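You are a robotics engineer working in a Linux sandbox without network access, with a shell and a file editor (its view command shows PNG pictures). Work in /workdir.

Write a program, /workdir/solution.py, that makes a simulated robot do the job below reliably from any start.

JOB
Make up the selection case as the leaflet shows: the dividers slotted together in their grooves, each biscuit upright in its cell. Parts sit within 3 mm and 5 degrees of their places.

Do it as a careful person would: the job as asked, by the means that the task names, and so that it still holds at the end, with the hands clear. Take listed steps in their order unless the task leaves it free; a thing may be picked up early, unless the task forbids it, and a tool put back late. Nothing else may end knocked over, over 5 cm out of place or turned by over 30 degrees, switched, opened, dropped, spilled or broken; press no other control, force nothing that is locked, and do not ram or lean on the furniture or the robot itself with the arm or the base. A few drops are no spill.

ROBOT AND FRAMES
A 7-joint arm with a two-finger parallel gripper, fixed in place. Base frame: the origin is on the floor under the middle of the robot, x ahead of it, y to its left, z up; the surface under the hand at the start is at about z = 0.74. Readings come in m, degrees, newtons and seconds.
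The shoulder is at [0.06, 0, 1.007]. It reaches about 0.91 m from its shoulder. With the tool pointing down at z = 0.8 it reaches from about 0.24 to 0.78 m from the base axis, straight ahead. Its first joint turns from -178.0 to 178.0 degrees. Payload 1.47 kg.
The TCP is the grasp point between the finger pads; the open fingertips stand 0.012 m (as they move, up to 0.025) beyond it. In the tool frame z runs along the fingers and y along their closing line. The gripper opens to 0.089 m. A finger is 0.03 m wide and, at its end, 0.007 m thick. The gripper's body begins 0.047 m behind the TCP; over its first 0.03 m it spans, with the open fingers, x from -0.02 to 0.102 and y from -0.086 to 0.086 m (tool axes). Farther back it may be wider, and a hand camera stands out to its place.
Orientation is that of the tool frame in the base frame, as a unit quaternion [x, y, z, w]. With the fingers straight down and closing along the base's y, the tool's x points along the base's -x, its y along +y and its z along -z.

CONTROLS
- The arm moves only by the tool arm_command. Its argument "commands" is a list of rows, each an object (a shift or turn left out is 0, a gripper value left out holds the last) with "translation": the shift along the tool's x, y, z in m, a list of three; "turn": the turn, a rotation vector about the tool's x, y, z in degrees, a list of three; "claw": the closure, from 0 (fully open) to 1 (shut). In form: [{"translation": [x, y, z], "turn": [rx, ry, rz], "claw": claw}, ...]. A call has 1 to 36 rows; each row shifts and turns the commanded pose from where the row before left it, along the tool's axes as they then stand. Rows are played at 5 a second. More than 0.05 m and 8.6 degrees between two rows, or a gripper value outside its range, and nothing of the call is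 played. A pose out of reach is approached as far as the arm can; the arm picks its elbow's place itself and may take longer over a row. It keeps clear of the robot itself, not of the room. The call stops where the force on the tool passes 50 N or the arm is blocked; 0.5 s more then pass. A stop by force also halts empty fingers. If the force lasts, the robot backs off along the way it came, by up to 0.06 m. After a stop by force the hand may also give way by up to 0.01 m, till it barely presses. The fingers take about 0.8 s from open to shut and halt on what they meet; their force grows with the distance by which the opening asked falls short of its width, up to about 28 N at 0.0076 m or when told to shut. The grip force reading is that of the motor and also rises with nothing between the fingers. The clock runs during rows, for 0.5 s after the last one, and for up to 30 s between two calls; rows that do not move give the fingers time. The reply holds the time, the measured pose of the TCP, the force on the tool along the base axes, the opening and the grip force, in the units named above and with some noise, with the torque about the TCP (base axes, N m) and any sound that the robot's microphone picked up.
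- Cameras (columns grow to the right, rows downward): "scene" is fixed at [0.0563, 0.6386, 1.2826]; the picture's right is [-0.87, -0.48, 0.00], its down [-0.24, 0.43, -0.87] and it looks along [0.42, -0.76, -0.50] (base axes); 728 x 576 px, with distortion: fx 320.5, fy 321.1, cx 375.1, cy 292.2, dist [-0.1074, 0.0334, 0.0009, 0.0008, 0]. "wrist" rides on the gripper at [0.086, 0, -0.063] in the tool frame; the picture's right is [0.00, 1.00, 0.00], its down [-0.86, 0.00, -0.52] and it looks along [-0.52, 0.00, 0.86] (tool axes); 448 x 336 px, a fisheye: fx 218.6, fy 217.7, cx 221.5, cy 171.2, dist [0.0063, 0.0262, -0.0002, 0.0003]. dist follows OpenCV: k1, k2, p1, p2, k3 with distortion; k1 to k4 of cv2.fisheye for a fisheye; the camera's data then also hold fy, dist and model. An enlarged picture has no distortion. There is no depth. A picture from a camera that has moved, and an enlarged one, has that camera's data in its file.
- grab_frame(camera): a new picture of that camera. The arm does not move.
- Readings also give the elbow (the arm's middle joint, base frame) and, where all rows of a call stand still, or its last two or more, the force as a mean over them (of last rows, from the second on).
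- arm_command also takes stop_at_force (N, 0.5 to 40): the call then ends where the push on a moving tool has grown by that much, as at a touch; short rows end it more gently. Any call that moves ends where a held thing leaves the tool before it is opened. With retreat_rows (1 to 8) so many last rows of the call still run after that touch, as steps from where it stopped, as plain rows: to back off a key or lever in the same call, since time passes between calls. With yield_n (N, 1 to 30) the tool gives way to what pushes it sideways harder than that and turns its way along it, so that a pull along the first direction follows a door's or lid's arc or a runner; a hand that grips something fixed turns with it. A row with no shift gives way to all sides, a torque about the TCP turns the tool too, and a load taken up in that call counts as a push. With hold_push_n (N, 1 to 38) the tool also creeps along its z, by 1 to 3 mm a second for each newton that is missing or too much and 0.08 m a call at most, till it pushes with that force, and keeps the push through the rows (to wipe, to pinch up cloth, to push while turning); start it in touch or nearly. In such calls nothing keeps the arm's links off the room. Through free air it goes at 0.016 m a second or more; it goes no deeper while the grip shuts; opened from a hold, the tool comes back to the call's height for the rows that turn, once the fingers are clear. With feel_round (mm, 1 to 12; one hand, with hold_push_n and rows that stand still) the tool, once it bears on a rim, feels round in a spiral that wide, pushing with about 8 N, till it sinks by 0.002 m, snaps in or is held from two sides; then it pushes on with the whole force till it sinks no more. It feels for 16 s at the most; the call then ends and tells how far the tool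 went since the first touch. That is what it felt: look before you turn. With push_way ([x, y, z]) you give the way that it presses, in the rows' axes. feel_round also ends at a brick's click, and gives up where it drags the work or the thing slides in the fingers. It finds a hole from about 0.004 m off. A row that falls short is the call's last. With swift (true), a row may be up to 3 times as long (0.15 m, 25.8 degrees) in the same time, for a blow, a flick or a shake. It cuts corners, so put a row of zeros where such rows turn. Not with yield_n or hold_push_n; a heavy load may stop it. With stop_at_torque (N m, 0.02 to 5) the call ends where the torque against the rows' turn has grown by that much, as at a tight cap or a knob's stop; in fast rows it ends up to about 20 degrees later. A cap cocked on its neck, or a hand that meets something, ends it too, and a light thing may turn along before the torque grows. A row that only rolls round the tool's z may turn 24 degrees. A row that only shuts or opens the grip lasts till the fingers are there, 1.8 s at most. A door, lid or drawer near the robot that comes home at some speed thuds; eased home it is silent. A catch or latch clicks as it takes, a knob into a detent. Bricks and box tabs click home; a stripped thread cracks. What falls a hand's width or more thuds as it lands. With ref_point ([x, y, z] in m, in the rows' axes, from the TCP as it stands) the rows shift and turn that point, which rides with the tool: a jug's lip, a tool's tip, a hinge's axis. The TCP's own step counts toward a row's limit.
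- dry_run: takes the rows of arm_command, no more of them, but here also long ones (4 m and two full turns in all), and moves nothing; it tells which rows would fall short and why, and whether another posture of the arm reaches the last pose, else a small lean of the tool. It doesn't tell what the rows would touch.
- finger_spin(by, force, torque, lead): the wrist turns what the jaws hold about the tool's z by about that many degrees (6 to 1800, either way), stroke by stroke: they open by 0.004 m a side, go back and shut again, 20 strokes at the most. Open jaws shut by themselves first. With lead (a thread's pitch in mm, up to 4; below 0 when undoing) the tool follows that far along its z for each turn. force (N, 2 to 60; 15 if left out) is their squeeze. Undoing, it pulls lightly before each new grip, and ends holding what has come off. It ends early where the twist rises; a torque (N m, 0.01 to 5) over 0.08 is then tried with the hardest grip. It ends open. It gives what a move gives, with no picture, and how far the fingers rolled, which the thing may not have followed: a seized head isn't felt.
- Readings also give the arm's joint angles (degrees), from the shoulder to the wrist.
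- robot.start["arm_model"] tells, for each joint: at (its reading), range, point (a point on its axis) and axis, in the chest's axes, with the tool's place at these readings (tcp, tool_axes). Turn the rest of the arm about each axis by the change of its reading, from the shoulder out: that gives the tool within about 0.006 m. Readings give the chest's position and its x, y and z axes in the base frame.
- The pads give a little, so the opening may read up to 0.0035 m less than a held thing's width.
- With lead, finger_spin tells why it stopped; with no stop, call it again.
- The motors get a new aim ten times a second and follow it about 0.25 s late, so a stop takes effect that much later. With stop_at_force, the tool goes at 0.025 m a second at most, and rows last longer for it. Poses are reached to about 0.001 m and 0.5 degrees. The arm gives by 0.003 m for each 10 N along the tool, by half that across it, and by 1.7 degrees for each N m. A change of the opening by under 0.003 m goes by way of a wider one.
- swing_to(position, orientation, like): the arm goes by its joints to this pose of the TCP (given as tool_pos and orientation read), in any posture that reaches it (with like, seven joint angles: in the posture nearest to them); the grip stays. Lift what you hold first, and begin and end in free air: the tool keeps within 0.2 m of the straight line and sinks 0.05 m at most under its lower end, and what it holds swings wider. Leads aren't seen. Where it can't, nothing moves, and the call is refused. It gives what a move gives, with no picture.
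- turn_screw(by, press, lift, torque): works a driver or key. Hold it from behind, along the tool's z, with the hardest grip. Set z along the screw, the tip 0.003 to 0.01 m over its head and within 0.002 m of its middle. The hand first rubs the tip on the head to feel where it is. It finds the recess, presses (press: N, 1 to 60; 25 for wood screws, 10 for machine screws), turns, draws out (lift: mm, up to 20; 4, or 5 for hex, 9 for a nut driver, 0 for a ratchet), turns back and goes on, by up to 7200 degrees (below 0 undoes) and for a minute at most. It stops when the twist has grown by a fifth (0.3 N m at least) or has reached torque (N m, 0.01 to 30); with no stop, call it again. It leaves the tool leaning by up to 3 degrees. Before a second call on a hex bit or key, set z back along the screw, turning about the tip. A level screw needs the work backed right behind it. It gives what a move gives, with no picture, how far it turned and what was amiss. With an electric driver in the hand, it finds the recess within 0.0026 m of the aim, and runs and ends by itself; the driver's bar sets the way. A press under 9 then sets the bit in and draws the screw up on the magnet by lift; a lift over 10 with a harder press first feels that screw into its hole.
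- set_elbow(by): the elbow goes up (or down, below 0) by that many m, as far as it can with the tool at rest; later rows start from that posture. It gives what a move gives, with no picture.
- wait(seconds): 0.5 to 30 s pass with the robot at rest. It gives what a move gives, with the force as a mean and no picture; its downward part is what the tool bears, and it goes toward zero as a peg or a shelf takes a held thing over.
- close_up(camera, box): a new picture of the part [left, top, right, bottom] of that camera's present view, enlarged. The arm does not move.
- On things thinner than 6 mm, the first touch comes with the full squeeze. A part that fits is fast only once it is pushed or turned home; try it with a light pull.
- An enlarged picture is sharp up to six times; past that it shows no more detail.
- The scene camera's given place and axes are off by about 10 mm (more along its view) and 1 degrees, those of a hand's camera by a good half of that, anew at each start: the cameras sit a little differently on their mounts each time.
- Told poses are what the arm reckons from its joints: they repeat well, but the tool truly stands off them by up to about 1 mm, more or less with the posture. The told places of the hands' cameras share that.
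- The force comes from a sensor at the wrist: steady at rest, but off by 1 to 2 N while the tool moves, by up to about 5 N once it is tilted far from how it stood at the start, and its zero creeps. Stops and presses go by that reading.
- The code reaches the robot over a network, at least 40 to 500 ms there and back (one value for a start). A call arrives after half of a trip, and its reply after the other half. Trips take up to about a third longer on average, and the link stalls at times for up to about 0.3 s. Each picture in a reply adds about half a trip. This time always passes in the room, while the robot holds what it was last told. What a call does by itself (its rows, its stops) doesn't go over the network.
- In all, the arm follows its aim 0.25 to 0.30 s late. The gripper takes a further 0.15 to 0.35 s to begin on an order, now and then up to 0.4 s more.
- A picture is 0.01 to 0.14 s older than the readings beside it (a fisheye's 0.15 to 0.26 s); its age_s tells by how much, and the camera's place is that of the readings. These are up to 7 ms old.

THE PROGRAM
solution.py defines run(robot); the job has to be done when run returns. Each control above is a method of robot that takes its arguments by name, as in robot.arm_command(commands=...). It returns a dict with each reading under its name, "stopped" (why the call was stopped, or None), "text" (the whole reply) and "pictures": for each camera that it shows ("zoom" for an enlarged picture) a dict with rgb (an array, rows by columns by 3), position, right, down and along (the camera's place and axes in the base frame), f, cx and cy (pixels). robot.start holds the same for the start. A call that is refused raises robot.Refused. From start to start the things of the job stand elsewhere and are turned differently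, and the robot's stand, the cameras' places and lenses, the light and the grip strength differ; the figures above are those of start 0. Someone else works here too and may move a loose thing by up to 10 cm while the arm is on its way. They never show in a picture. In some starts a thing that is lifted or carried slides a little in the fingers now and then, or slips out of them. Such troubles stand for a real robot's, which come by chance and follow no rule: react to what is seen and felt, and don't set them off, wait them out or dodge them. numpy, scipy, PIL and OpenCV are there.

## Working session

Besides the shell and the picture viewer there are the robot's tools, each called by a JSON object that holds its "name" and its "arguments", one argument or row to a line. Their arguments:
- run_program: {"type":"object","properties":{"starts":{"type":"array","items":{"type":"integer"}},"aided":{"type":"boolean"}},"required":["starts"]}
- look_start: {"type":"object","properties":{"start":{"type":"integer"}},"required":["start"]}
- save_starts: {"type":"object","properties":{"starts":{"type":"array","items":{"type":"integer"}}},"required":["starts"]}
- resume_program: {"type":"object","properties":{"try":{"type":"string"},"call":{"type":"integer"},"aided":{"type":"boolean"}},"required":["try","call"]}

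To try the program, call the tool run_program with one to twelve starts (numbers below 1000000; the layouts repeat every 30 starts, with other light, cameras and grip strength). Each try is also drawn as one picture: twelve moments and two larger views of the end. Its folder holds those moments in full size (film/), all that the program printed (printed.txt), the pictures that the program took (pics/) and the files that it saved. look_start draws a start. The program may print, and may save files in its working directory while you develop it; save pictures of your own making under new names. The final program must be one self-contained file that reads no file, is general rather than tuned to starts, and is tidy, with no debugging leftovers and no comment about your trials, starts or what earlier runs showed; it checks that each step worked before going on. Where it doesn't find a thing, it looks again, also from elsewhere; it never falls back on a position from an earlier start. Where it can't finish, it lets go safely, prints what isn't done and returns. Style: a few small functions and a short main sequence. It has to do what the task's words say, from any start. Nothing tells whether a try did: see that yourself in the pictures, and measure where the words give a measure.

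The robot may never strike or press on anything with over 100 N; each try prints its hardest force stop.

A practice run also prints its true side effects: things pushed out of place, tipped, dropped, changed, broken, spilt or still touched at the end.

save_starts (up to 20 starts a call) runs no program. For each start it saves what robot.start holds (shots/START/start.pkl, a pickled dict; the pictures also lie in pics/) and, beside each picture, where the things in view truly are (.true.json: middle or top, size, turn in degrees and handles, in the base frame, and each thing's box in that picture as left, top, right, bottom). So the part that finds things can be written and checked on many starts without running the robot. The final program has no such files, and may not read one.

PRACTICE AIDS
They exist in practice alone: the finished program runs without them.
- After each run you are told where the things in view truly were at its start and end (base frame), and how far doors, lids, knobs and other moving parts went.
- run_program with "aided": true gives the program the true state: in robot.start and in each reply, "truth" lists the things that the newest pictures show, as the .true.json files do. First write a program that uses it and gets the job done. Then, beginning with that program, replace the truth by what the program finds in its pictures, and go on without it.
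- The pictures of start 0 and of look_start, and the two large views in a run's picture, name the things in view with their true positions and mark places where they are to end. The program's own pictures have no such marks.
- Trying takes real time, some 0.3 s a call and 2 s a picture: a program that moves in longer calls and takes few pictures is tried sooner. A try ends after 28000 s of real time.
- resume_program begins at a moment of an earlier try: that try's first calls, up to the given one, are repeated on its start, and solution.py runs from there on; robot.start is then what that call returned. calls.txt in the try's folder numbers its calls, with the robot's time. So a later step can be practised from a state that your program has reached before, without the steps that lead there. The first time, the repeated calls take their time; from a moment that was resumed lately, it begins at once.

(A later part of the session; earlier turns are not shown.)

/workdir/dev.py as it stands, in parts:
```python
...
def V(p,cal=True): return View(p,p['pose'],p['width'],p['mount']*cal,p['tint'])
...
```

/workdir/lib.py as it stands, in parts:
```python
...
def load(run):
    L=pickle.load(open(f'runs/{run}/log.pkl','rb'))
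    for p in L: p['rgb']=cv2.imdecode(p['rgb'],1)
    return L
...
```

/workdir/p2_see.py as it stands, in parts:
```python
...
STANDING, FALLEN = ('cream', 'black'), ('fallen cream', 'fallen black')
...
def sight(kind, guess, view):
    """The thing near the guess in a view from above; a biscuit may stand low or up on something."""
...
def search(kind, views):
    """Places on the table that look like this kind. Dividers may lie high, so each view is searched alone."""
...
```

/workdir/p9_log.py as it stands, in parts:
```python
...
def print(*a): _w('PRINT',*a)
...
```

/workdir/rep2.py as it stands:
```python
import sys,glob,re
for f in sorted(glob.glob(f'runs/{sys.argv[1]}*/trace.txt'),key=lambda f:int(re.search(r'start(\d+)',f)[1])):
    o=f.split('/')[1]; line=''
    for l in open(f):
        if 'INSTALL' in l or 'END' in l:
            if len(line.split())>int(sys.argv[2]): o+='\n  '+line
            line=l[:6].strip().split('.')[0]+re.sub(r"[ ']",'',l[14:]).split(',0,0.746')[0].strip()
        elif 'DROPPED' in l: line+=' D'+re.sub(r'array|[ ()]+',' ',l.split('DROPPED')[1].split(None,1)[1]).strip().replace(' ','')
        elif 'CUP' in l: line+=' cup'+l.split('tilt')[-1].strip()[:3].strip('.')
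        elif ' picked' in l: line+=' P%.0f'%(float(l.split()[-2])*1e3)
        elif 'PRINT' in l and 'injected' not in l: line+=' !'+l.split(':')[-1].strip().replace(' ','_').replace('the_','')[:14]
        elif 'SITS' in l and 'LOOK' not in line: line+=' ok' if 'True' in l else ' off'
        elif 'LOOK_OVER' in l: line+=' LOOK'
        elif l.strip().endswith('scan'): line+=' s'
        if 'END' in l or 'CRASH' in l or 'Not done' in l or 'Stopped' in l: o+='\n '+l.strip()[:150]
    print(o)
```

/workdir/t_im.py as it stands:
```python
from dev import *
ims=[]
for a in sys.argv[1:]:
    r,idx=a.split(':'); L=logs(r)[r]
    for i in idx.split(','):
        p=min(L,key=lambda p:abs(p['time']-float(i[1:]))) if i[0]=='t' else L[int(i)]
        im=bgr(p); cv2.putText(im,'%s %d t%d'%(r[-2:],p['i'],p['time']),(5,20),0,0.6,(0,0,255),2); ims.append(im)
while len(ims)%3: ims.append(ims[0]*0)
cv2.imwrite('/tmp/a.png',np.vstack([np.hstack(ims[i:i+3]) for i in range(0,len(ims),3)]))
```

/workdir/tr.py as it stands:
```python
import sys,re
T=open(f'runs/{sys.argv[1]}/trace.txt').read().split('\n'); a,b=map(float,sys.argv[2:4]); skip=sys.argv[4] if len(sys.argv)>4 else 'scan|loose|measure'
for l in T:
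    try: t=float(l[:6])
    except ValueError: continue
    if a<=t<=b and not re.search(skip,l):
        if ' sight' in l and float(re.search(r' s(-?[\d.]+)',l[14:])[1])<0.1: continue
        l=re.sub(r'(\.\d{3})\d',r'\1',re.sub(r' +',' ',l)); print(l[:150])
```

```bash
cd /workdir; python3 rep2.py 054 3 | cut -c1-260
```

```text
054_start348
  175(lemon,0,0 P40 D[-5.,10.],125,21 s cup125 P37 cup82 P39 P40 ok
  375(jam,1,0 P40 D[-24.,-34.],0,37 s cup0 !arm_fell_short s !felt0 P40 ok
  687(gem,-1,-1 P40 D[5.,-2.],82,19 s cup82 P39 cup180 P40 cup82 P39 P40 ok LOOK !888.4_PRINT_Th
 888.4 END [1.  0.1 0.1 0.1 2.2 1.8 1.2 0.8 0.2 0.9 1.6 1.2 1.1] tilt 0.0 cpu 47
054_start500
  135(black,-0.5,0,90,0.746) P0 !held_thing_lef s P4 ok P4 ok
  304(jam,-1,0 P40 P40 ok
  364(jam,1,0 P40 D[32.,-17.],0,37 s P40 ok
  511(pistachio,-1,1 P39 D[4.,-2.],82,19 s cup82 P40 cup180 P40 !arm_fell_short !618.2_PRINT_RE s P40 ok
  685(pistachio,1,-1 cup105 P39 P40 off P37 ok
  815(gem,-1,-1 P40 D[6.,-3.],82,19 s cup82 P37 P39 ok LOOK !945.9_PRINT_Th
 945.9 END [1.  0.9 1.4 0.1 0.  1.1 0.2 1.2 0.8 0.2 2.  0.8 0.2] tilt 0.0 cpu 50
054_start501
  303(chocolate,0,1 P40 D[9.,7.],135,21 s cup135 P39 cup82 P38 P39 ok
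  480(chocolate,0,-1 s !felt0 P39 D[-25.,19.],0,37 s P39 ok
  616(pistachio,-1,1 P39 D[-83.,-7.],154,12 s P40 ok
  700(pistachio,1,-1 cup154 P39 cup180 P39 cup105 P39 P38 off !fingers_did_no s off P37 ok
  947(gem,-1,-1 P40 ok LOOK
 1012.4 END [0.3 0.3 0.3 0.3 0.  1.5 0.6 0.7 0.6 0.1 1.3 0.1 0.9] tilt 0.0 cpu 44
054_start502
  179(lemon,0,0 P39 P40 D[-7.,5.],134,21 s cup134 P38 cup180 P38 cup105 P39 P37 off P37 ok
  486(jam,1,0 P39 D[-33.,-29.],0,37 s P38 ok
  714(gem,1,1 P39 D[5.,-7.],82,19 s cup82 P39 P38 ok
  826(gem,-1,-1 s P38 ok LOOK
 905.9 END [1.  1.  1.5 0.1 1.4 1.6 1.2 2.4 2.1 0.2 2.2 2.1 0.9] tilt 1.0 cpu 40
054_start503
  135(black,-0.5,0,90,0.746) s !fingers_did_no s s !fingers_did_no s !fingers_did_no s s P4 ok
  736(jam,1,0 s P39 ok
  802(chocolate,0,1 P39 D[11.,4.],128,21 s cup128 P27 cup82 P39 P40 ok
  969(chocolate,0,-1 s P40 D[-4.,-3.],82,19 s cup82 P39 P40 ok
  1178(gem,1,1 P40 D[-37.,16.],8,39 s P38 ok
  1258(gem,-1,-1 P40 ok LOOK !1310.2_PRINT_T
 1310.2 END [0.2 0.2 0.2 0.2 0.  1.3 0.4 0.4 0.9 1.9 1.3 2.7 1.3] tilt 0.0 cpu 113
054_start504
  316(chocolate,0,-1 P40 D[33.,35.],0,37 s P39 ok
  403(pistachio,-1,1 P40 D[15.,101.],180,7 s P40 ok
  482(pistachio,1,-1 cup180 P39 cup105 P39 P39 ok
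  592(gem,1,1 P40 D[-16.,-30.],0,37 s P40 ok
  671(gem,-1,-1 s P40 ok LOOK !747.1_PRINT_Th
 747.1 END [0.5 1.1 1.1 1.1 1.  1.1 2.  1.4 1.  0.1 0.9 0.1 0.9] tilt 0.0 cpu 33
054_start505
  235(jam,1,0 P40 D[-10.,-2.],135,21 s cup135 P38 cup180 P40 cup105 P39 P39 ok
  528(pistachio,1,-1 P40 D[-14.,-34.],0,37 s P40 ok
  619(gem,1,1 P40 off P36 ok
  682(gem,-1,-1 P39 D[3.,2.],82,19 s cup82 P39 cup180 P40 cup82 P39 P40 ok LOOK !877.9_PRINT_Th
 877.9 END [0.8 0.8 0.8 0.8 1.  0.2 1.1 1.1 0.2 1.2 0.9 0.3 0.3] tilt 0.0 cpu 35
054_start506
  294(chocolate,0,1 P40 D[1.,1.],82,19 s cup82 P42 cup180 P40 cup82 P39 P40 ok
  542(pistachio,-1,1 P40 D[2.,-9.],82,19 s cup82 P36 cup180 P40 cup105 P39 P40 ok
  730(pistachio,1,-1 s P40 P40 ok
  826(gem,1,1 P40 D[-26.,-21.],0,37 s P40 ok
  912(gem,-1,-1 s P40 ok LOOK !989.0_PRINT_Th
 989.0 END [0.5 0.5 0.5 0.5 1.  0.9 0.1 0.1 0.9 1.9 0.1 2.2 0.1] tilt 0.0 cpu 37
054_start507
  235(jam,1,0 P40 !held_thing_lef s cup132 !held_thing_lef s cup131 P38 cup180 P40 cup105 P39 P40 ok
  464(chocolate,0,1 P40 D[-1.,-3.],82,19 s cup82 P39 P40 ok
  646(pistachio,1,-1 P40 D[9.,1.],136,20 s cup136 P39 cup82 P39 P39 off P36 ok
  853(gem,-1,-1 P40 D[-32.,-6.],0,37 s !held_thing_lef s P39 ok LOOK !974.5_PRINT_Th
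 974.5 END [0.4 0.4 0.6 0.4 1.  1.3 1.2 1.2 1.1 1.1 0.4 1.3 0.4] tilt 0.0 cpu 47
054_start6001
  22(cream,0,0.5 !held_thing_lef s P4 ok
  144(black,0.5,0,90,0.746) P4 !held_thing_lef s P24 ok P4 off P24 ok P4 ok P4 ok
  361(black,-0.5,0,90,0.746) s P4 ok
  551(chocolate,0,1 P40 D[-0.,-5.],82,19 s cup82 P36 P39 ok
  675(chocolate,0,-1 s P40 ok
  730(pistachio,-1,1 P39 D[-83.,-4.],149,13 s P40 ok
  806(pistachio,1,-1 cup149 P39 cup82 P39 P40 D[-28.,17.],0,37 s P40 ok
  989(gem,-1,-1 P40 ok LOOK !1037.5_PRINT_T
 1037.5 END [0.2 0.2 0.9 0.2 1.  1.2 1.6 1.3 0.9 1.5 0.6 1.3 1. ] tilt 0.0 cpu 72
054_start6004
  219(jam,-1,0 P39 D[-34.,16.],0,37 s P39 ok
  361(chocolate,0,-1 P40 D[70.,5.],136,21 s !felt0 cup136 P39 cup82 P39 P40 ok
 926.7 PRINT Stopped: too many attempts
 932.2 PRINT Not done: gem biscuit for place (-1, -1)
  625(gem,-1,-1 P39 D[-9.,1.],136,20 s cup136 P39 cup180 !hand_cannot_ge s s cup180 !hand_cannot_ge s cup180 !hand_cannot_ge s cup180 !hand_cannot_ge s s cup180 !hand_cannot_ge s cup180 !hand_cannot_ge s cup180 !hand_cannot_ge s cup180 !hand_cannot_ge s s cup1
 932.2 END [ 1.1  0.5  0.5  0.5  0.   1.   2.2  1.4  2.   1.1  0.9  3.1 89.1] tilt 180.0 cpu 54
054_start6008
  215(lemon,0,0 P39 off P36 ok
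  377(chocolate,0,1 P40 D[4.,-11.],105,21 s cup105 P40 cup180 P40 cup105 P39 P39 ok
  596(chocolate,0,-1 s P40 ok
  670(pistachio,-1,1 P40 D[34.,-22.],1,38 s P39 ok
 1195.3 PRINT Stopped: too many attempts
 1199.5 PRINT Not done: pistachio biscuit for place (1, -1), gem biscuit for place (1, 1), gem biscuit for place (-1, -1)
  764(pistachio,1,-1 s P40 D[52.,-9.],83,14 s !felt0 cup83 !fingers_did_no s cup83 !fingers_did_no s cup83 !fingers_did_no s cup83 !fingers_did_no s cup83 !fingers_did_no s cup83 !fingers_did_no s cup82 !fingers_did_no s cup82 !fingers_did_no s cup82 !fingers_
 1199.5 END [  1.1   1.1   1.5   0.5   1.    1.    0.9   0.1   0.1   0.9  54.8 418.4 256.4] tilt 82.0 cpu 64
```

```bash
cd /workdir && python3 tr.py 054_start348 415 470 'loose|scan' | cut -c1-260; echo; python3 tr.py 054_start500 595 640 'loose|scan' | cut -c1-400; echo; python3 tr.py 054_start6008 835 885 'loose|scan' | cut -c1-200; echo;  python3 tr.py 054_start503 135 330 'scan|lower' | cut -c1-200 | head -60
```

```text
 428.4 top_to_left CUP 60 tumbled jam [ 0.770 0.174 0.746 85. ] s0.25 err [ 1.7 4.8 -24. ] dyaw 73.0 tilt 0
 432.2 PRINT jam biscuit for place (1, 0): the arm fell short of its aim
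 436.3 UNWIND [ 0.5 -0.1 1.01 -1.89 15.07 -0.33] [-14.0, -15.5, -0.2, 130.5, 3.7, 50.2, -14.3]
 469.7 lower [-0.1 0.1 7. ] [1.3, 0.1, -0.5]

 602.2 lower [ 0.3 -0.3 0.4] [-0.1, -0.1, -0.6]
 605.7 picked [ 0.589 0.018 0.771 -95.008 -14.650 0.173] 0.039 16.3
 605.7 spot [0.588 0.014 0.74 0. ]
 610.6 SET_DOWN
 613.8 SHORT time_s: 613.8
 613.8 PRINT pistachio biscuit for place (-1, 1): the arm fell short of its aim
 618.2 UNWIND [ 0.5 -0.1 1.02 -0.33 62.01 -0.33] [-136.0, 57.1, 111.1, 151.8, -114.4, 17.4, 64.5]
 618.2 PRINT REFUSED SWING
 618.2 SET_DOWN
 625.1 lower [-0.6 0.3 5.8] [0.9, -1.9, 0.1]
 631.2 UNWIND [ 0.5 -0.1 1.02 -0. 61.75 0. ] [-136.0, 56.6, 111.2, 151.6, -112.9, 16.8, 63.5]

 863.7 lower [ 0.5 -0. 2.1] [-0.1, -0.3, 0.5]
 865.4 PRINT FELT: felt0
 869.3 sight 108 pistachio [0.609 0.092 0.742 0. ] s0.19 err [-3. 1.2 8. ] dyaw -0.0 tilt 83
 872.0 tri 109 pistachio [0.611 0.091 0.748 0. ] s0.15 err [-0.3 0.7 14.4] dyaw -0.0 tilt 83
 872.0 top_to_left CUP 109 tumbled pistachio [0.602 0.090 0.742 0. ] s0.25 err [-9.7 -0.2 8. ] dyaw -56.0 tilt 83
 880.0 lower [ 3.6 -0.1 14.8] [0.0, -0.4, 1.3]
 882.1 PRINT pistachio biscuit for place (1, -1): the fingers did not get hold of it

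 135.0 measure 23 approach case [ 0.611 0.158 0.74 86.4 ] s0.42 err [ 0.3 -0.7 0. ] dyaw 0.4 tilt 0
 135.0 tri 23 black [ 0.614 0.189 0.746 176.25 ] s0.36 err [ 1.2 -0.5 0. ] dyaw 0.2 tilt 0
 135.0 SITS True black [-0.9 -0.3 0. ] s0.36
 135.0 INSTALL ('black', -0.5, 0, 90, 0.746)
 140.6 sight 25 black [ 0.544 -0.308 0.748 -0.05 ] s0.21 err [ -68.4 -498.8 2. ] dyaw 3.9 tilt 0
 142.2 tri 26 black [ 0.584 -0.309 0.74 -0.15 ] s-0.10 err [ -28.9 -499.4 -6. ] dyaw 3.8 tilt 0
 155.7 loose bla(0.59,0.36)0.48 bla(0.51,-0.30)0.43 bla(0.66,-0.30)0.39 bla(0.65,-0.26)0.34 falen (0.73,0.16)0.38 falen (0.61,0.08)0.33 falen (0.87,-0
 171.1 sight 32 black [ 0.739 0.104 0.748 88.5 ] s0.13 err [126.5 -85.7 2. ] dyaw -87.5 tilt 0
 172.8 sight 33 black [ 0.744 0.116 0.748 88.5 ] s0.12 err [131.2 -73.4 2. ] dyaw -87.5 tilt 0
 174.4 sight 34 black [ 0.737 0.128 0.748 88.7 ] s0.11 err [124.7 -61.4 2. ] dyaw -87.3 tilt 0
 177.1 sight 35 black [ 0.602 0.070 0.748 -3.9 ] s0.12 err [ -10.4 -119.6 2. ] dyaw 0.1 tilt 0
 177.1 sight 35 fallen black [ 0.603 0.080 0.764 -4.375 ] s0.20 err [ -9.6 -109.8 18.1] dyaw -0.4 tilt 0
 177.1 top_to_left [ 0.603 0.080 0.764 -4.375 ] 0.2 {'tilt': 0, 'foot_top_z': [0.746, 0.77]}
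 177.1 RESCUE
 225.9 DRAG_CLEAR
 239.1 DRAG
 248.3 PRINT black divider for place (-0.5, 0): the fingers did not get hold of it
 259.8 loose bla(0.51,-0.30)0.42 bla(0.61,0.01)0.39 bla(0.49,-0.10)0.39 bla(0.67,-0.30)0.39 falen (0.61,0.08)0.49 falen (0.61,0.19)0.48 falen (0.69,0.
 275.7 sight 40 black [ 0.602 0.071 0.748 -3.7 ] s0.14 err [ -10.6 -118.9 2. ] dyaw 0.3 tilt 0
 275.7 sight 40 fallen black [ 0.604 0.078 0.745 -3.375 ] s0.15 err [ -8.1 -111.3 -0.6] dyaw 0.6 tilt 0
 277.4 sight 41 black [ 0.603 0.070 0.748 -4.1 ] s0.12 err [ -9.8 -119.6 2. ] dyaw -0.1 tilt 0
 277.4 sight 41 fallen black [ 0.600 0.077 0.74 -3.575 ] s0.18 err [ -12.5 -112.6 -6. ] dyaw 0.4 tilt 0
 281.1 sight 43 black [ 0.614 0.19 0.748 -3.5 ] s0.35 err [ 1.6 -0. 2. ] dyaw 0.5 tilt 0
 282.8 sight 44 black [ 0.614 0.190 0.748 -3.75 ] s0.38 err [1.8 0.2 2. ] dyaw 0.2 tilt 0
 297.1 sight 49 black [0.614 0.007 0.748 0. ] s0.11 err [ 1.1 -182.5 2. ] dyaw 4.0 tilt 0
 312.1 loose bla(0.59,0.37)0.51 bla(0.58,0.02)0.44 bla(0.48,-0.10)0.36 bla(0.58,-0.20)0.34 falen (0.62,0.19)0.62 falen (0.61,0.08)0.46 falen (0.73,0.1
 327.2 sight 56 black [ 0.613 0.190 0.748 -3.5 ] s0.34 err [0.9 0.1 2. ] dyaw 0.5 tilt 0
 328.9 sight 57 black [ 0.614 0.189 0.748 -3.75 ] s0.40 err [ 1.6 -0.6 2. ] dyaw 0.2 tilt 0
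```

```bash
cd /workdir && grep -n 'loose' runs/054_start503/trace.txt | sed -E 's/ (lem|jam|cho|pis|gem|tum)[a-z]*\([^)]*\)[0-9.]*//g' | head -8 | cut -c1-300; grep -n "PRINT\|top_to" runs/054_start503/trace.txt | head -12 | cut -c1-200; python3 t_im.py 054_start503:2,3,31,35; grep -A8 SHORT runs/054_start500/trace.txt | head -14 | cut -c1-200
```

```text
8:  25.2 loose cre(0.48,0.41)0.41 cre(0.52,0.40)0.40 cre(0.56,0.18)0.20 cre(0.63,0.13)0.19 bla(0.56,0.38)0.50 bla(0.52,-0.30)0.47 bla(0.59,0.36)0.43 bla(0.52,0.39)0.41
58: 155.7 loose bla(0.59,0.36)0.48 bla(0.51,-0.30)0.43 bla(0.66,-0.30)0.39 bla(0.65,-0.26)0.34 falen (0.73,0.16)0.38 falen (0.61,0.08)0.33 falen (0.87,-0.30)0.29 falen (0.90,-0.03)0.23
81: 259.8 loose bla(0.51,-0.30)0.42 bla(0.61,0.01)0.39 bla(0.49,-0.10)0.39 bla(0.67,-0.30)0.39 falen (0.61,0.08)0.49 falen (0.61,0.19)0.48 falen (0.69,0.15)0.44 falen (0.73,0.16)0.37
108: 312.1 loose bla(0.59,0.37)0.51 bla(0.58,0.02)0.44 bla(0.48,-0.10)0.36 bla(0.58,-0.20)0.34 falen (0.62,0.19)0.62 falen (0.61,0.08)0.46 falen (0.73,0.16)0.41 falen (0.53,0.16)0.38
131: 416.6 loose bla(0.52,-0.30)0.47 bla(0.49,-0.09)0.40 bla(0.65,-0.26)0.39 bla(0.61,0.01)0.38 falen (0.61,0.19)0.49 falen (0.60,0.09)0.48 falen (0.69,0.15)0.43 falen (0.73,0.16)0.37
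154: 523.6 loose bla(0.52,-0.30)0.44 bla(0.59,0.01)0.39 bla(0.65,-0.26)0.39 bla(0.49,-0.09)0.39 falen (0.61,0.08)0.48 falen (0.61,0.19)0.47 falen (0.69,0.15)0.44 falen (0.73,0.16)0.36
181: 577.0 loose bla(0.59,0.37)0.49 bla(0.59,0.02)0.45 bla(0.48,-0.10)0.40 bla(0.58,-0.20)0.36 falen (0.62,0.19)0.62 falen (0.61,0.08)0.49 falen (0.73,0.16)0.43 falen (0.53,0.16)0.37
257: 766.5 loose
67: 177.1   top_to_left [ 0.6034  0.0802  0.7641 -4.375 ] 0.2 {'tilt': 0, 'foot_top_z': [0.746, 0.77]}
78: 248.3 PRINT black divider for place (-0.5, 0): the fingers did not get hold of it
117: 332.7   top_to_left [ 0.6033  0.0807  0.7712 -2.85  ] 0.21 {'tilt': 0, 'foot_top_z': [0.746, 0.77]}
128: 405.0 PRINT black divider for place (-0.5, 0): the fingers did not get hold of it
140: 439.1   top_to_left [ 0.6031  0.081   0.7701 -3.7   ] 0.19 {'tilt': 0, 'foot_top_z': [0.746, 0.77]}
151: 512.1 PRINT black divider for place (-0.5, 0): the fingers did not get hold of it
274: 828.9 PRINT DROPPED chocolate (array([11.,  4.]), 128, 21)
275: 828.9 PRINT chocolate biscuit for place (0, 1): injected
280: 848.2   top_to_left CUP 142 tumbled chocolate [  0.5449   0.1707   0.746  140.    ] s0.25 err [-1.1 -3.3  6. ] dyaw 41.0 tilt 128
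292: 897.8   top_to_left CUP 143 tumbled chocolate [ 0.5479 -0.0539  0.74   90.    ] s0.25 err [-0.1 -8.9  2. ] dyaw 88.0 tilt 82
321:1019.5 PRINT DROPPED chocolate (array([-4., -3.]), 82, 19)
322:1019.5 PRINT chocolate biscuit for place (0, -1): injected
 613.8 SHORT time_s: 613.8
tool_pos: [0.5736, 0.0169, 0.7989]
orientation: [0.858, -0.001, 0.513, 0.004]
ft_force: [0.5, -1.8, -1.1]
torque: [0.15, -0.11, 0.24]
gripper_width: 0.0399
grasp_force: 16.5
joint angles: [-5.7, 16.8, 8.0, 141.7, -175.0, 40.4, 175.0]
elbow: [0.195, -0.006, 1.2721]
```

View /tmp/a.png

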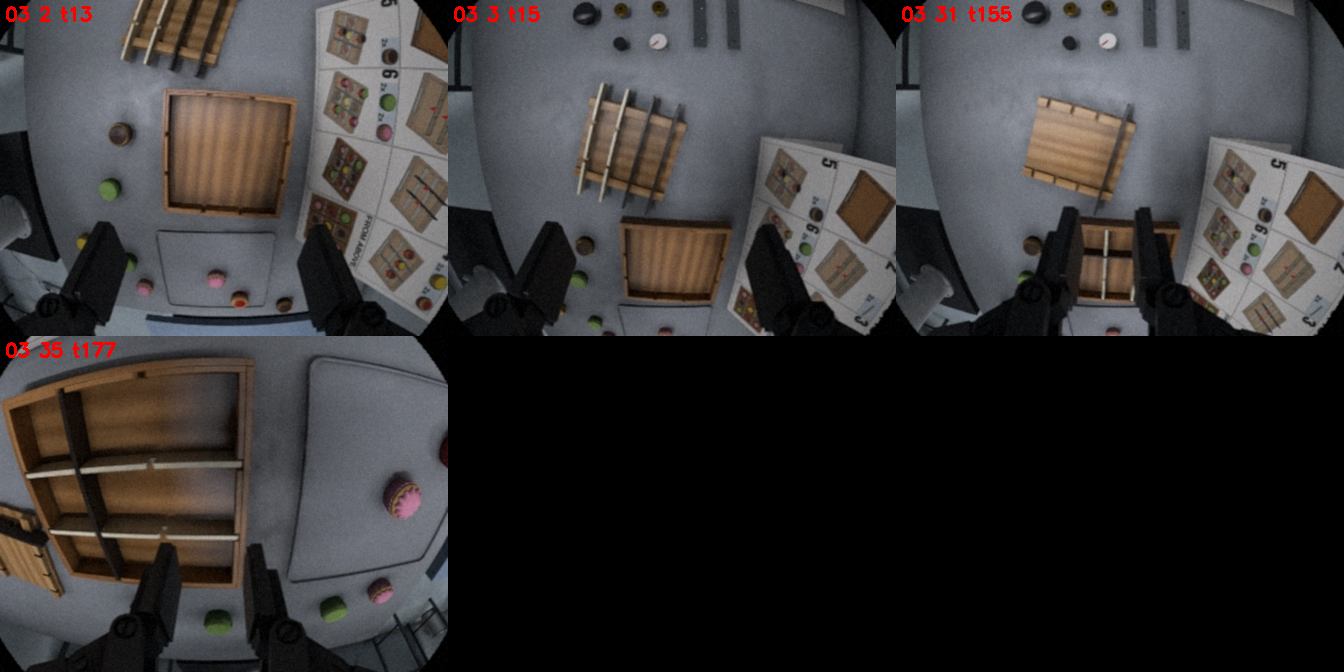

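```bash
cd /workdir && python3 - <<'E'
import glob,re,numpy as np
T={'fallen black':[], 'fallen cream':[]};F={'fallen black':[], 'fallen cream':[]}
for f in sorted(glob.glob('runs/04[3-9]*/trace.txt')+glob.glob('runs/05*/trace.txt')):
    for l in open(f):
        m=re.search(r'sight \d+ (fallen \w+) \[(.*?)\] s(\S+) err \[(.*?)\] dyaw (\S+) tilt (\d+)',l)
        if m:
            e=np.array(m[4].split(),float); ok=np.hypot(*e[:2])<12 and 45<int(m[6])<135
            (T if ok else F)[m[1]].append((float(m[3]),f[5:-10]))
for k in T: print(k,'true',sorted(s for s,_ in T[k])[:40],len(T[k]),'\n false',sorted(F[k])[-12:],len(F[k]))
E
```

```text
fallen black true [0.4, 0.4, 0.41, 0.42] 4 
 false [(0.12, '054_start503'), (0.13, '051_start422'), (0.14, '054_start6001'), (0.15, '054_start503'), (0.16, '051_start422'), (0.16, '054_start503'), (0.17, '054_start503'), (0.18, '054_start503'), (0.19, '054_start503'), (0.2, '054_start503'), (0.2, '054_start503'), (0.21, '054_start503')] 274
fallen cream true [] 0 
 false [(-0.33, '053_start6004'), (-0.32, '050_start425'), (-0.26, '051_start449'), (-0.24, '054_start6008'), (-0.15, '050_start362'), (-0.12, '051_start395'), (-0.11, '050_start26'), (-0.1, '050_start26'), (-0.1, '050_start26'), (-0.09, '050_start26'), (-0.09, '050_start324'), (-0.08, '050_start324')] 155
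```

```bash
cd /workdir && python3 - <<'E'
import glob,re,numpy as np
T={'fallen black':[], 'fallen cream':[]};F={'fallen black':[], 'fallen cream':[]}
for f in sorted(glob.glob('runs/03[5-9]*/trace.txt')+glob.glob('runs/04[0-9]*/trace.txt')+glob.glob('runs/05*/trace.txt')):
    for l in open(f):
        m=re.search(r'\d+ (?:\w+ )?(fallen \w+) \[(.*?)\] s(\S+) err \[(.*?)\] dyaw (\S+) tilt (\d+)',l)
        if m:
            e=np.array(m[4].split(),float); ok=np.hypot(*e[:2])<12 and 45<int(m[6])<135
            (T if ok else F)[m[1]].append((float(m[3]),f[5:8]))
for k in T: print(k,'true',sorted(T[k])[:30],len(T[k]),np.percentile([s for s,_ in T[k]],[10,25,50]))
E
ls t_*.py *.pkl
```

```text
fallen black true [(-0.18, '035'), (-0.1, '035'), (-0.09, '035'), (-0.09, '035'), (-0.09, '035'), (-0.08, '035'), (-0.08, '035'), (-0.08, '035'), (-0.08, '035'), (-0.08, '035'), (-0.08, '035'), (-0.08, '035'), (-0.08, '035'), (-0.07, '035'), (-0.07, '035'), (-0.07, '035'), (-0.07, '035'), (-0.07, '035'), (-0.07, '035'), (-0.07, '035'), (-0.07, '035'), (-0.07, '035'), (-0.07, '035'), (-0.06, '035'), (-0.05, '035'), (-0.03, '035'), (-0.02, '035'), (-0.01, '035'), (0.23, '035'), (0.27, '035')] 46 [-0.085 -0.08  -0.065]
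acc.pkl
acc2.pkl
bad.pkl
bis.pkl
col.pkl
col2.pkl
div.pkl
fal.pkl
fish.pkl
l6001.pkl
lay.pkl
mounts.pkl
off.pkl
sf.pkl
surv_015.pkl
surv_018.pkl
sv.pkl
t_26.py
t_6001.py
t_acc.py
t_acc2.py
t_bias.py
t_bias2.py
t_bias3.py
t_bias4.py
t_bias5.py
t_bis.py
t_bis2.py
t_cal.py
t_cell.py
t_cell2.py
t_col.py
t_col2.py
t_cups.py
t_det.py
t_det2.py
t_det3.py
t_det4.py
t_det5.py
t_div.py
t_div2.py
t_div3.py
t_face.py
t_fal.py
t_fal2.py
t_fal3.py
t_fing.py
t_fit.py
t_fit2.py
t_flank.py
t_im.py
t_light.py
t_lim.py
t_list.py
t_none.py
t_notch.py
t_p.py
t_pl.py
t_plan.py
t_prof.py
t_sc.py
t_surv.py
t_surv2.py
t_surv3.py
t_tri.py
t_tum.py
t_up.py
t_up2.py
t_up3.py
t_up4.py
t_up5.py
t_up6.py
t_v.py
t_x.py
tum.pklTraceback (most recent call last):
  File "<stdin>", line 9, in <module>
    return _quantile_unchecked(
        a, q, axis, out, overwrite_input, method, keepdims, weights)
    return _ureduce(a,
                    func=_quantile_ureduce_func,
    ...<5 lines>...
                    overwrite_input=overwrite_input,
                    method=method)
    r = func(a, **kwargs)
    result = _quantile(arr,
                       quantiles=q,
    ...<2 lines>...
                       out=out,
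                       weights=wgt)
    slices_having_nans = np.isnan(arr[-1, ...])
                                  ~~~^^^^^^^^^
IndexError: index -1 is out of bounds for axis 0 with size 0
```

```bash
cd /workdir && cat t_fal3.py inj_div.py inj_drop.py inj_bis.py; for r in 036 037 038 039 040 041 042 043 044 045 046 047 048 049; do echo -n "$r: "; cat runs/${r}_*/trace.txt 2>/dev/null | grep 'top_to_left \[' | sed -E "s/.*\] ([0-9.-]+) \{'tilt': ([0-9]+).*/\1:\2/" | sort -n | head -12 | tr '\n' ' ' | cut -c1-200; echo -n " n="; cat runs/${r}_*/trace.txt 2>/dev/null | grep -c 'top_to_left \['; done
```

```text
from dev import *
F=pickle.load(open('fal.pkl','rb')); out=[]
def feats(th,view):
    g=grid(np.linspace(-0.085,0.085,69),np.linspace(-0.009,0.009,13))
    c=view.colours(th.place[:3]+DIVIDER_THICK*Z+g@sides(th.place[3])); sh=np.sqrt(c+10)
    rough=np.median(np.abs(np.diff(sh[:,::2,1],2,axis=1)).max(1))
    return np.median(np.abs(chroma(c))),np.median(sh[...,1].std(1)),np.median(sh[...,0].std(1)),rough,np.median(sh[...,0]-sh[...,2])
for a,k,g,T,cls in F:
    if T and T['centre'][2]>0.8: continue
    va=V(a); s=sight('fallen '+k,g,va); name=a['run'][:3]+a['run'][-3:]+':%d'%a['i']
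    if s.score>0.1: out.append((name,k,cls,s.score,np.array(feats(s,va))))
for k in STANDING:
    o=np.array([x[4] for x in out if x[1]==k and x[2]=='fallen']); print(k,np.percentile(o,[50,90,100],axis=0).round(2).tolist())
for x in out:
    if x[2]!='fallen': print(*x[:3],'%.2f'%x[3],x[4])
_DROP=STANDING; _SEED=0; del PARTS[4:]
_rng=None; _play=Arm.play; _G['drop']=None; _G['dropped']=set()
def _after_grip(r,arm,opening):
    global _rng
    _rng=_rng or np.random.default_rng(int(arm.robot.start['pictures']['wrist']['rgb'].sum())+_SEED)
    p=_G.get('part')
    if _G['tag'].endswith('/pick') and arm.holding and p not in _G['dropped'] and p.kind in _DROP:
        _G['dropped'].add(p); _G['drop']=int(_rng.integers(2,14))
_hook(Arm,'grip',after=_after_grip)
def _play2(arm,rows,**o):
    k=_G['drop']
    if k is None: return _play(arm,rows,**o)
    if k>=len(rows)-2 and _G['tag'].endswith('/pick'):
        _G['drop']=k-(len(rows)-2); return _play(arm,rows,**o)
    k=min(k,len(rows)-1); _G['drop']=None; rows=[dict(r) for r in rows[:k+3]]; rows[k]['claw']=1-(arm.opening+0.007)/OPEN
    _play(arm,rows+[{},{}]); _play(arm,[{'claw':1-arm.asked/OPEN}]); arm.look()
    t=_true(_G['part'].kind,arm.pose); _w('DROPPED',k,t and (t['centre'],t['yaw'],t['tilt'],t['foot_top_z']))
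    raise Trouble('injected drop')
Arm.play=_play2
_DROP=TOPPINGS; _SEED=1
_hook(_g,"approach",after=lambda r,*a:r and r.kind in TUMBLED and _w("  top_to_left CUP",_err(r)))
036:  n=0
037:  n=0
038:  n=0
039:  n=0
040:  n=0
041:  n=0
042:  n=0
043:  n=0
044:  n=0
045:  n=0
046:  n=0
047:  n=0
048:  n=0
049:  n=0
```

```bash
cd /workdir && ls runs | cut -c1-3 | uniq -c | tr -s ' \n' ' '; df -h /workdir | tail -1; cat > t_fal4.py <<'E'
from dev import *
F=pickle.load(open('fal.pkl','rb')); out=[]
for a,k,g,T,cls in F:
    if T and T['centre'][2]>0.8: continue
    s=sight('fallen '+k,g,V(a)); out.append((k,cls=='fallen',round(float(s.score),2)))
for k in STANDING:
    print(k,sorted(x[2] for x in out if x[:2]==(k,True))[:25],sum(x[:2]==(k,True) for x in out),sorted(x[2] for x in out if x[:2]==(k,False))[-5:])
E
time python3 t_fal4.py
```

```text
 1 002 1 003 1 004 1 005 1 006 1 007 6 008 1 009 12 010 2 011 12 012 3 013 12 014 8 015 1 016 1 017 8 018 1 019 8 020 1 021 6 022 12 023 10 024 6 025 6 026 3 027 6 028 1 029 1 030 8 031 8 032 12 033 1 034 1 035 1 036 1 037 1 038 1 039 12 040 10 041 8 050 12 051 10 052 4 053 12 054 /dev/vda        252G   15G   67G  18% /
cream [-0.1, -0.1, -0.08, 0.14, 0.18, 0.25, 0.31, 0.32, 0.32, 0.32, 0.32, 0.33, 0.34, 0.36, 0.36, 0.37, 0.37, 0.37, 0.38, 0.38, 0.39, 0.39, 0.39, 0.39, 0.39] 106 [-0.05, -0.04, -0.02, 0.01, 0.07]
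black [-0.26, 0.17, 0.19, 0.19, 0.2, 0.21, 0.22, 0.23, 0.24, 0.26, 0.27, 0.29, 0.29, 0.31, 0.32, 0.32, 0.32, 0.34, 0.35, 0.36, 0.37, 0.37, 0.37, 0.38, 0.41] 45 [0.15, 0.15, 0.16, 0.16, 0.16]
real	0m56.808s
user	0m49.310s
sys	0m6.994s
```

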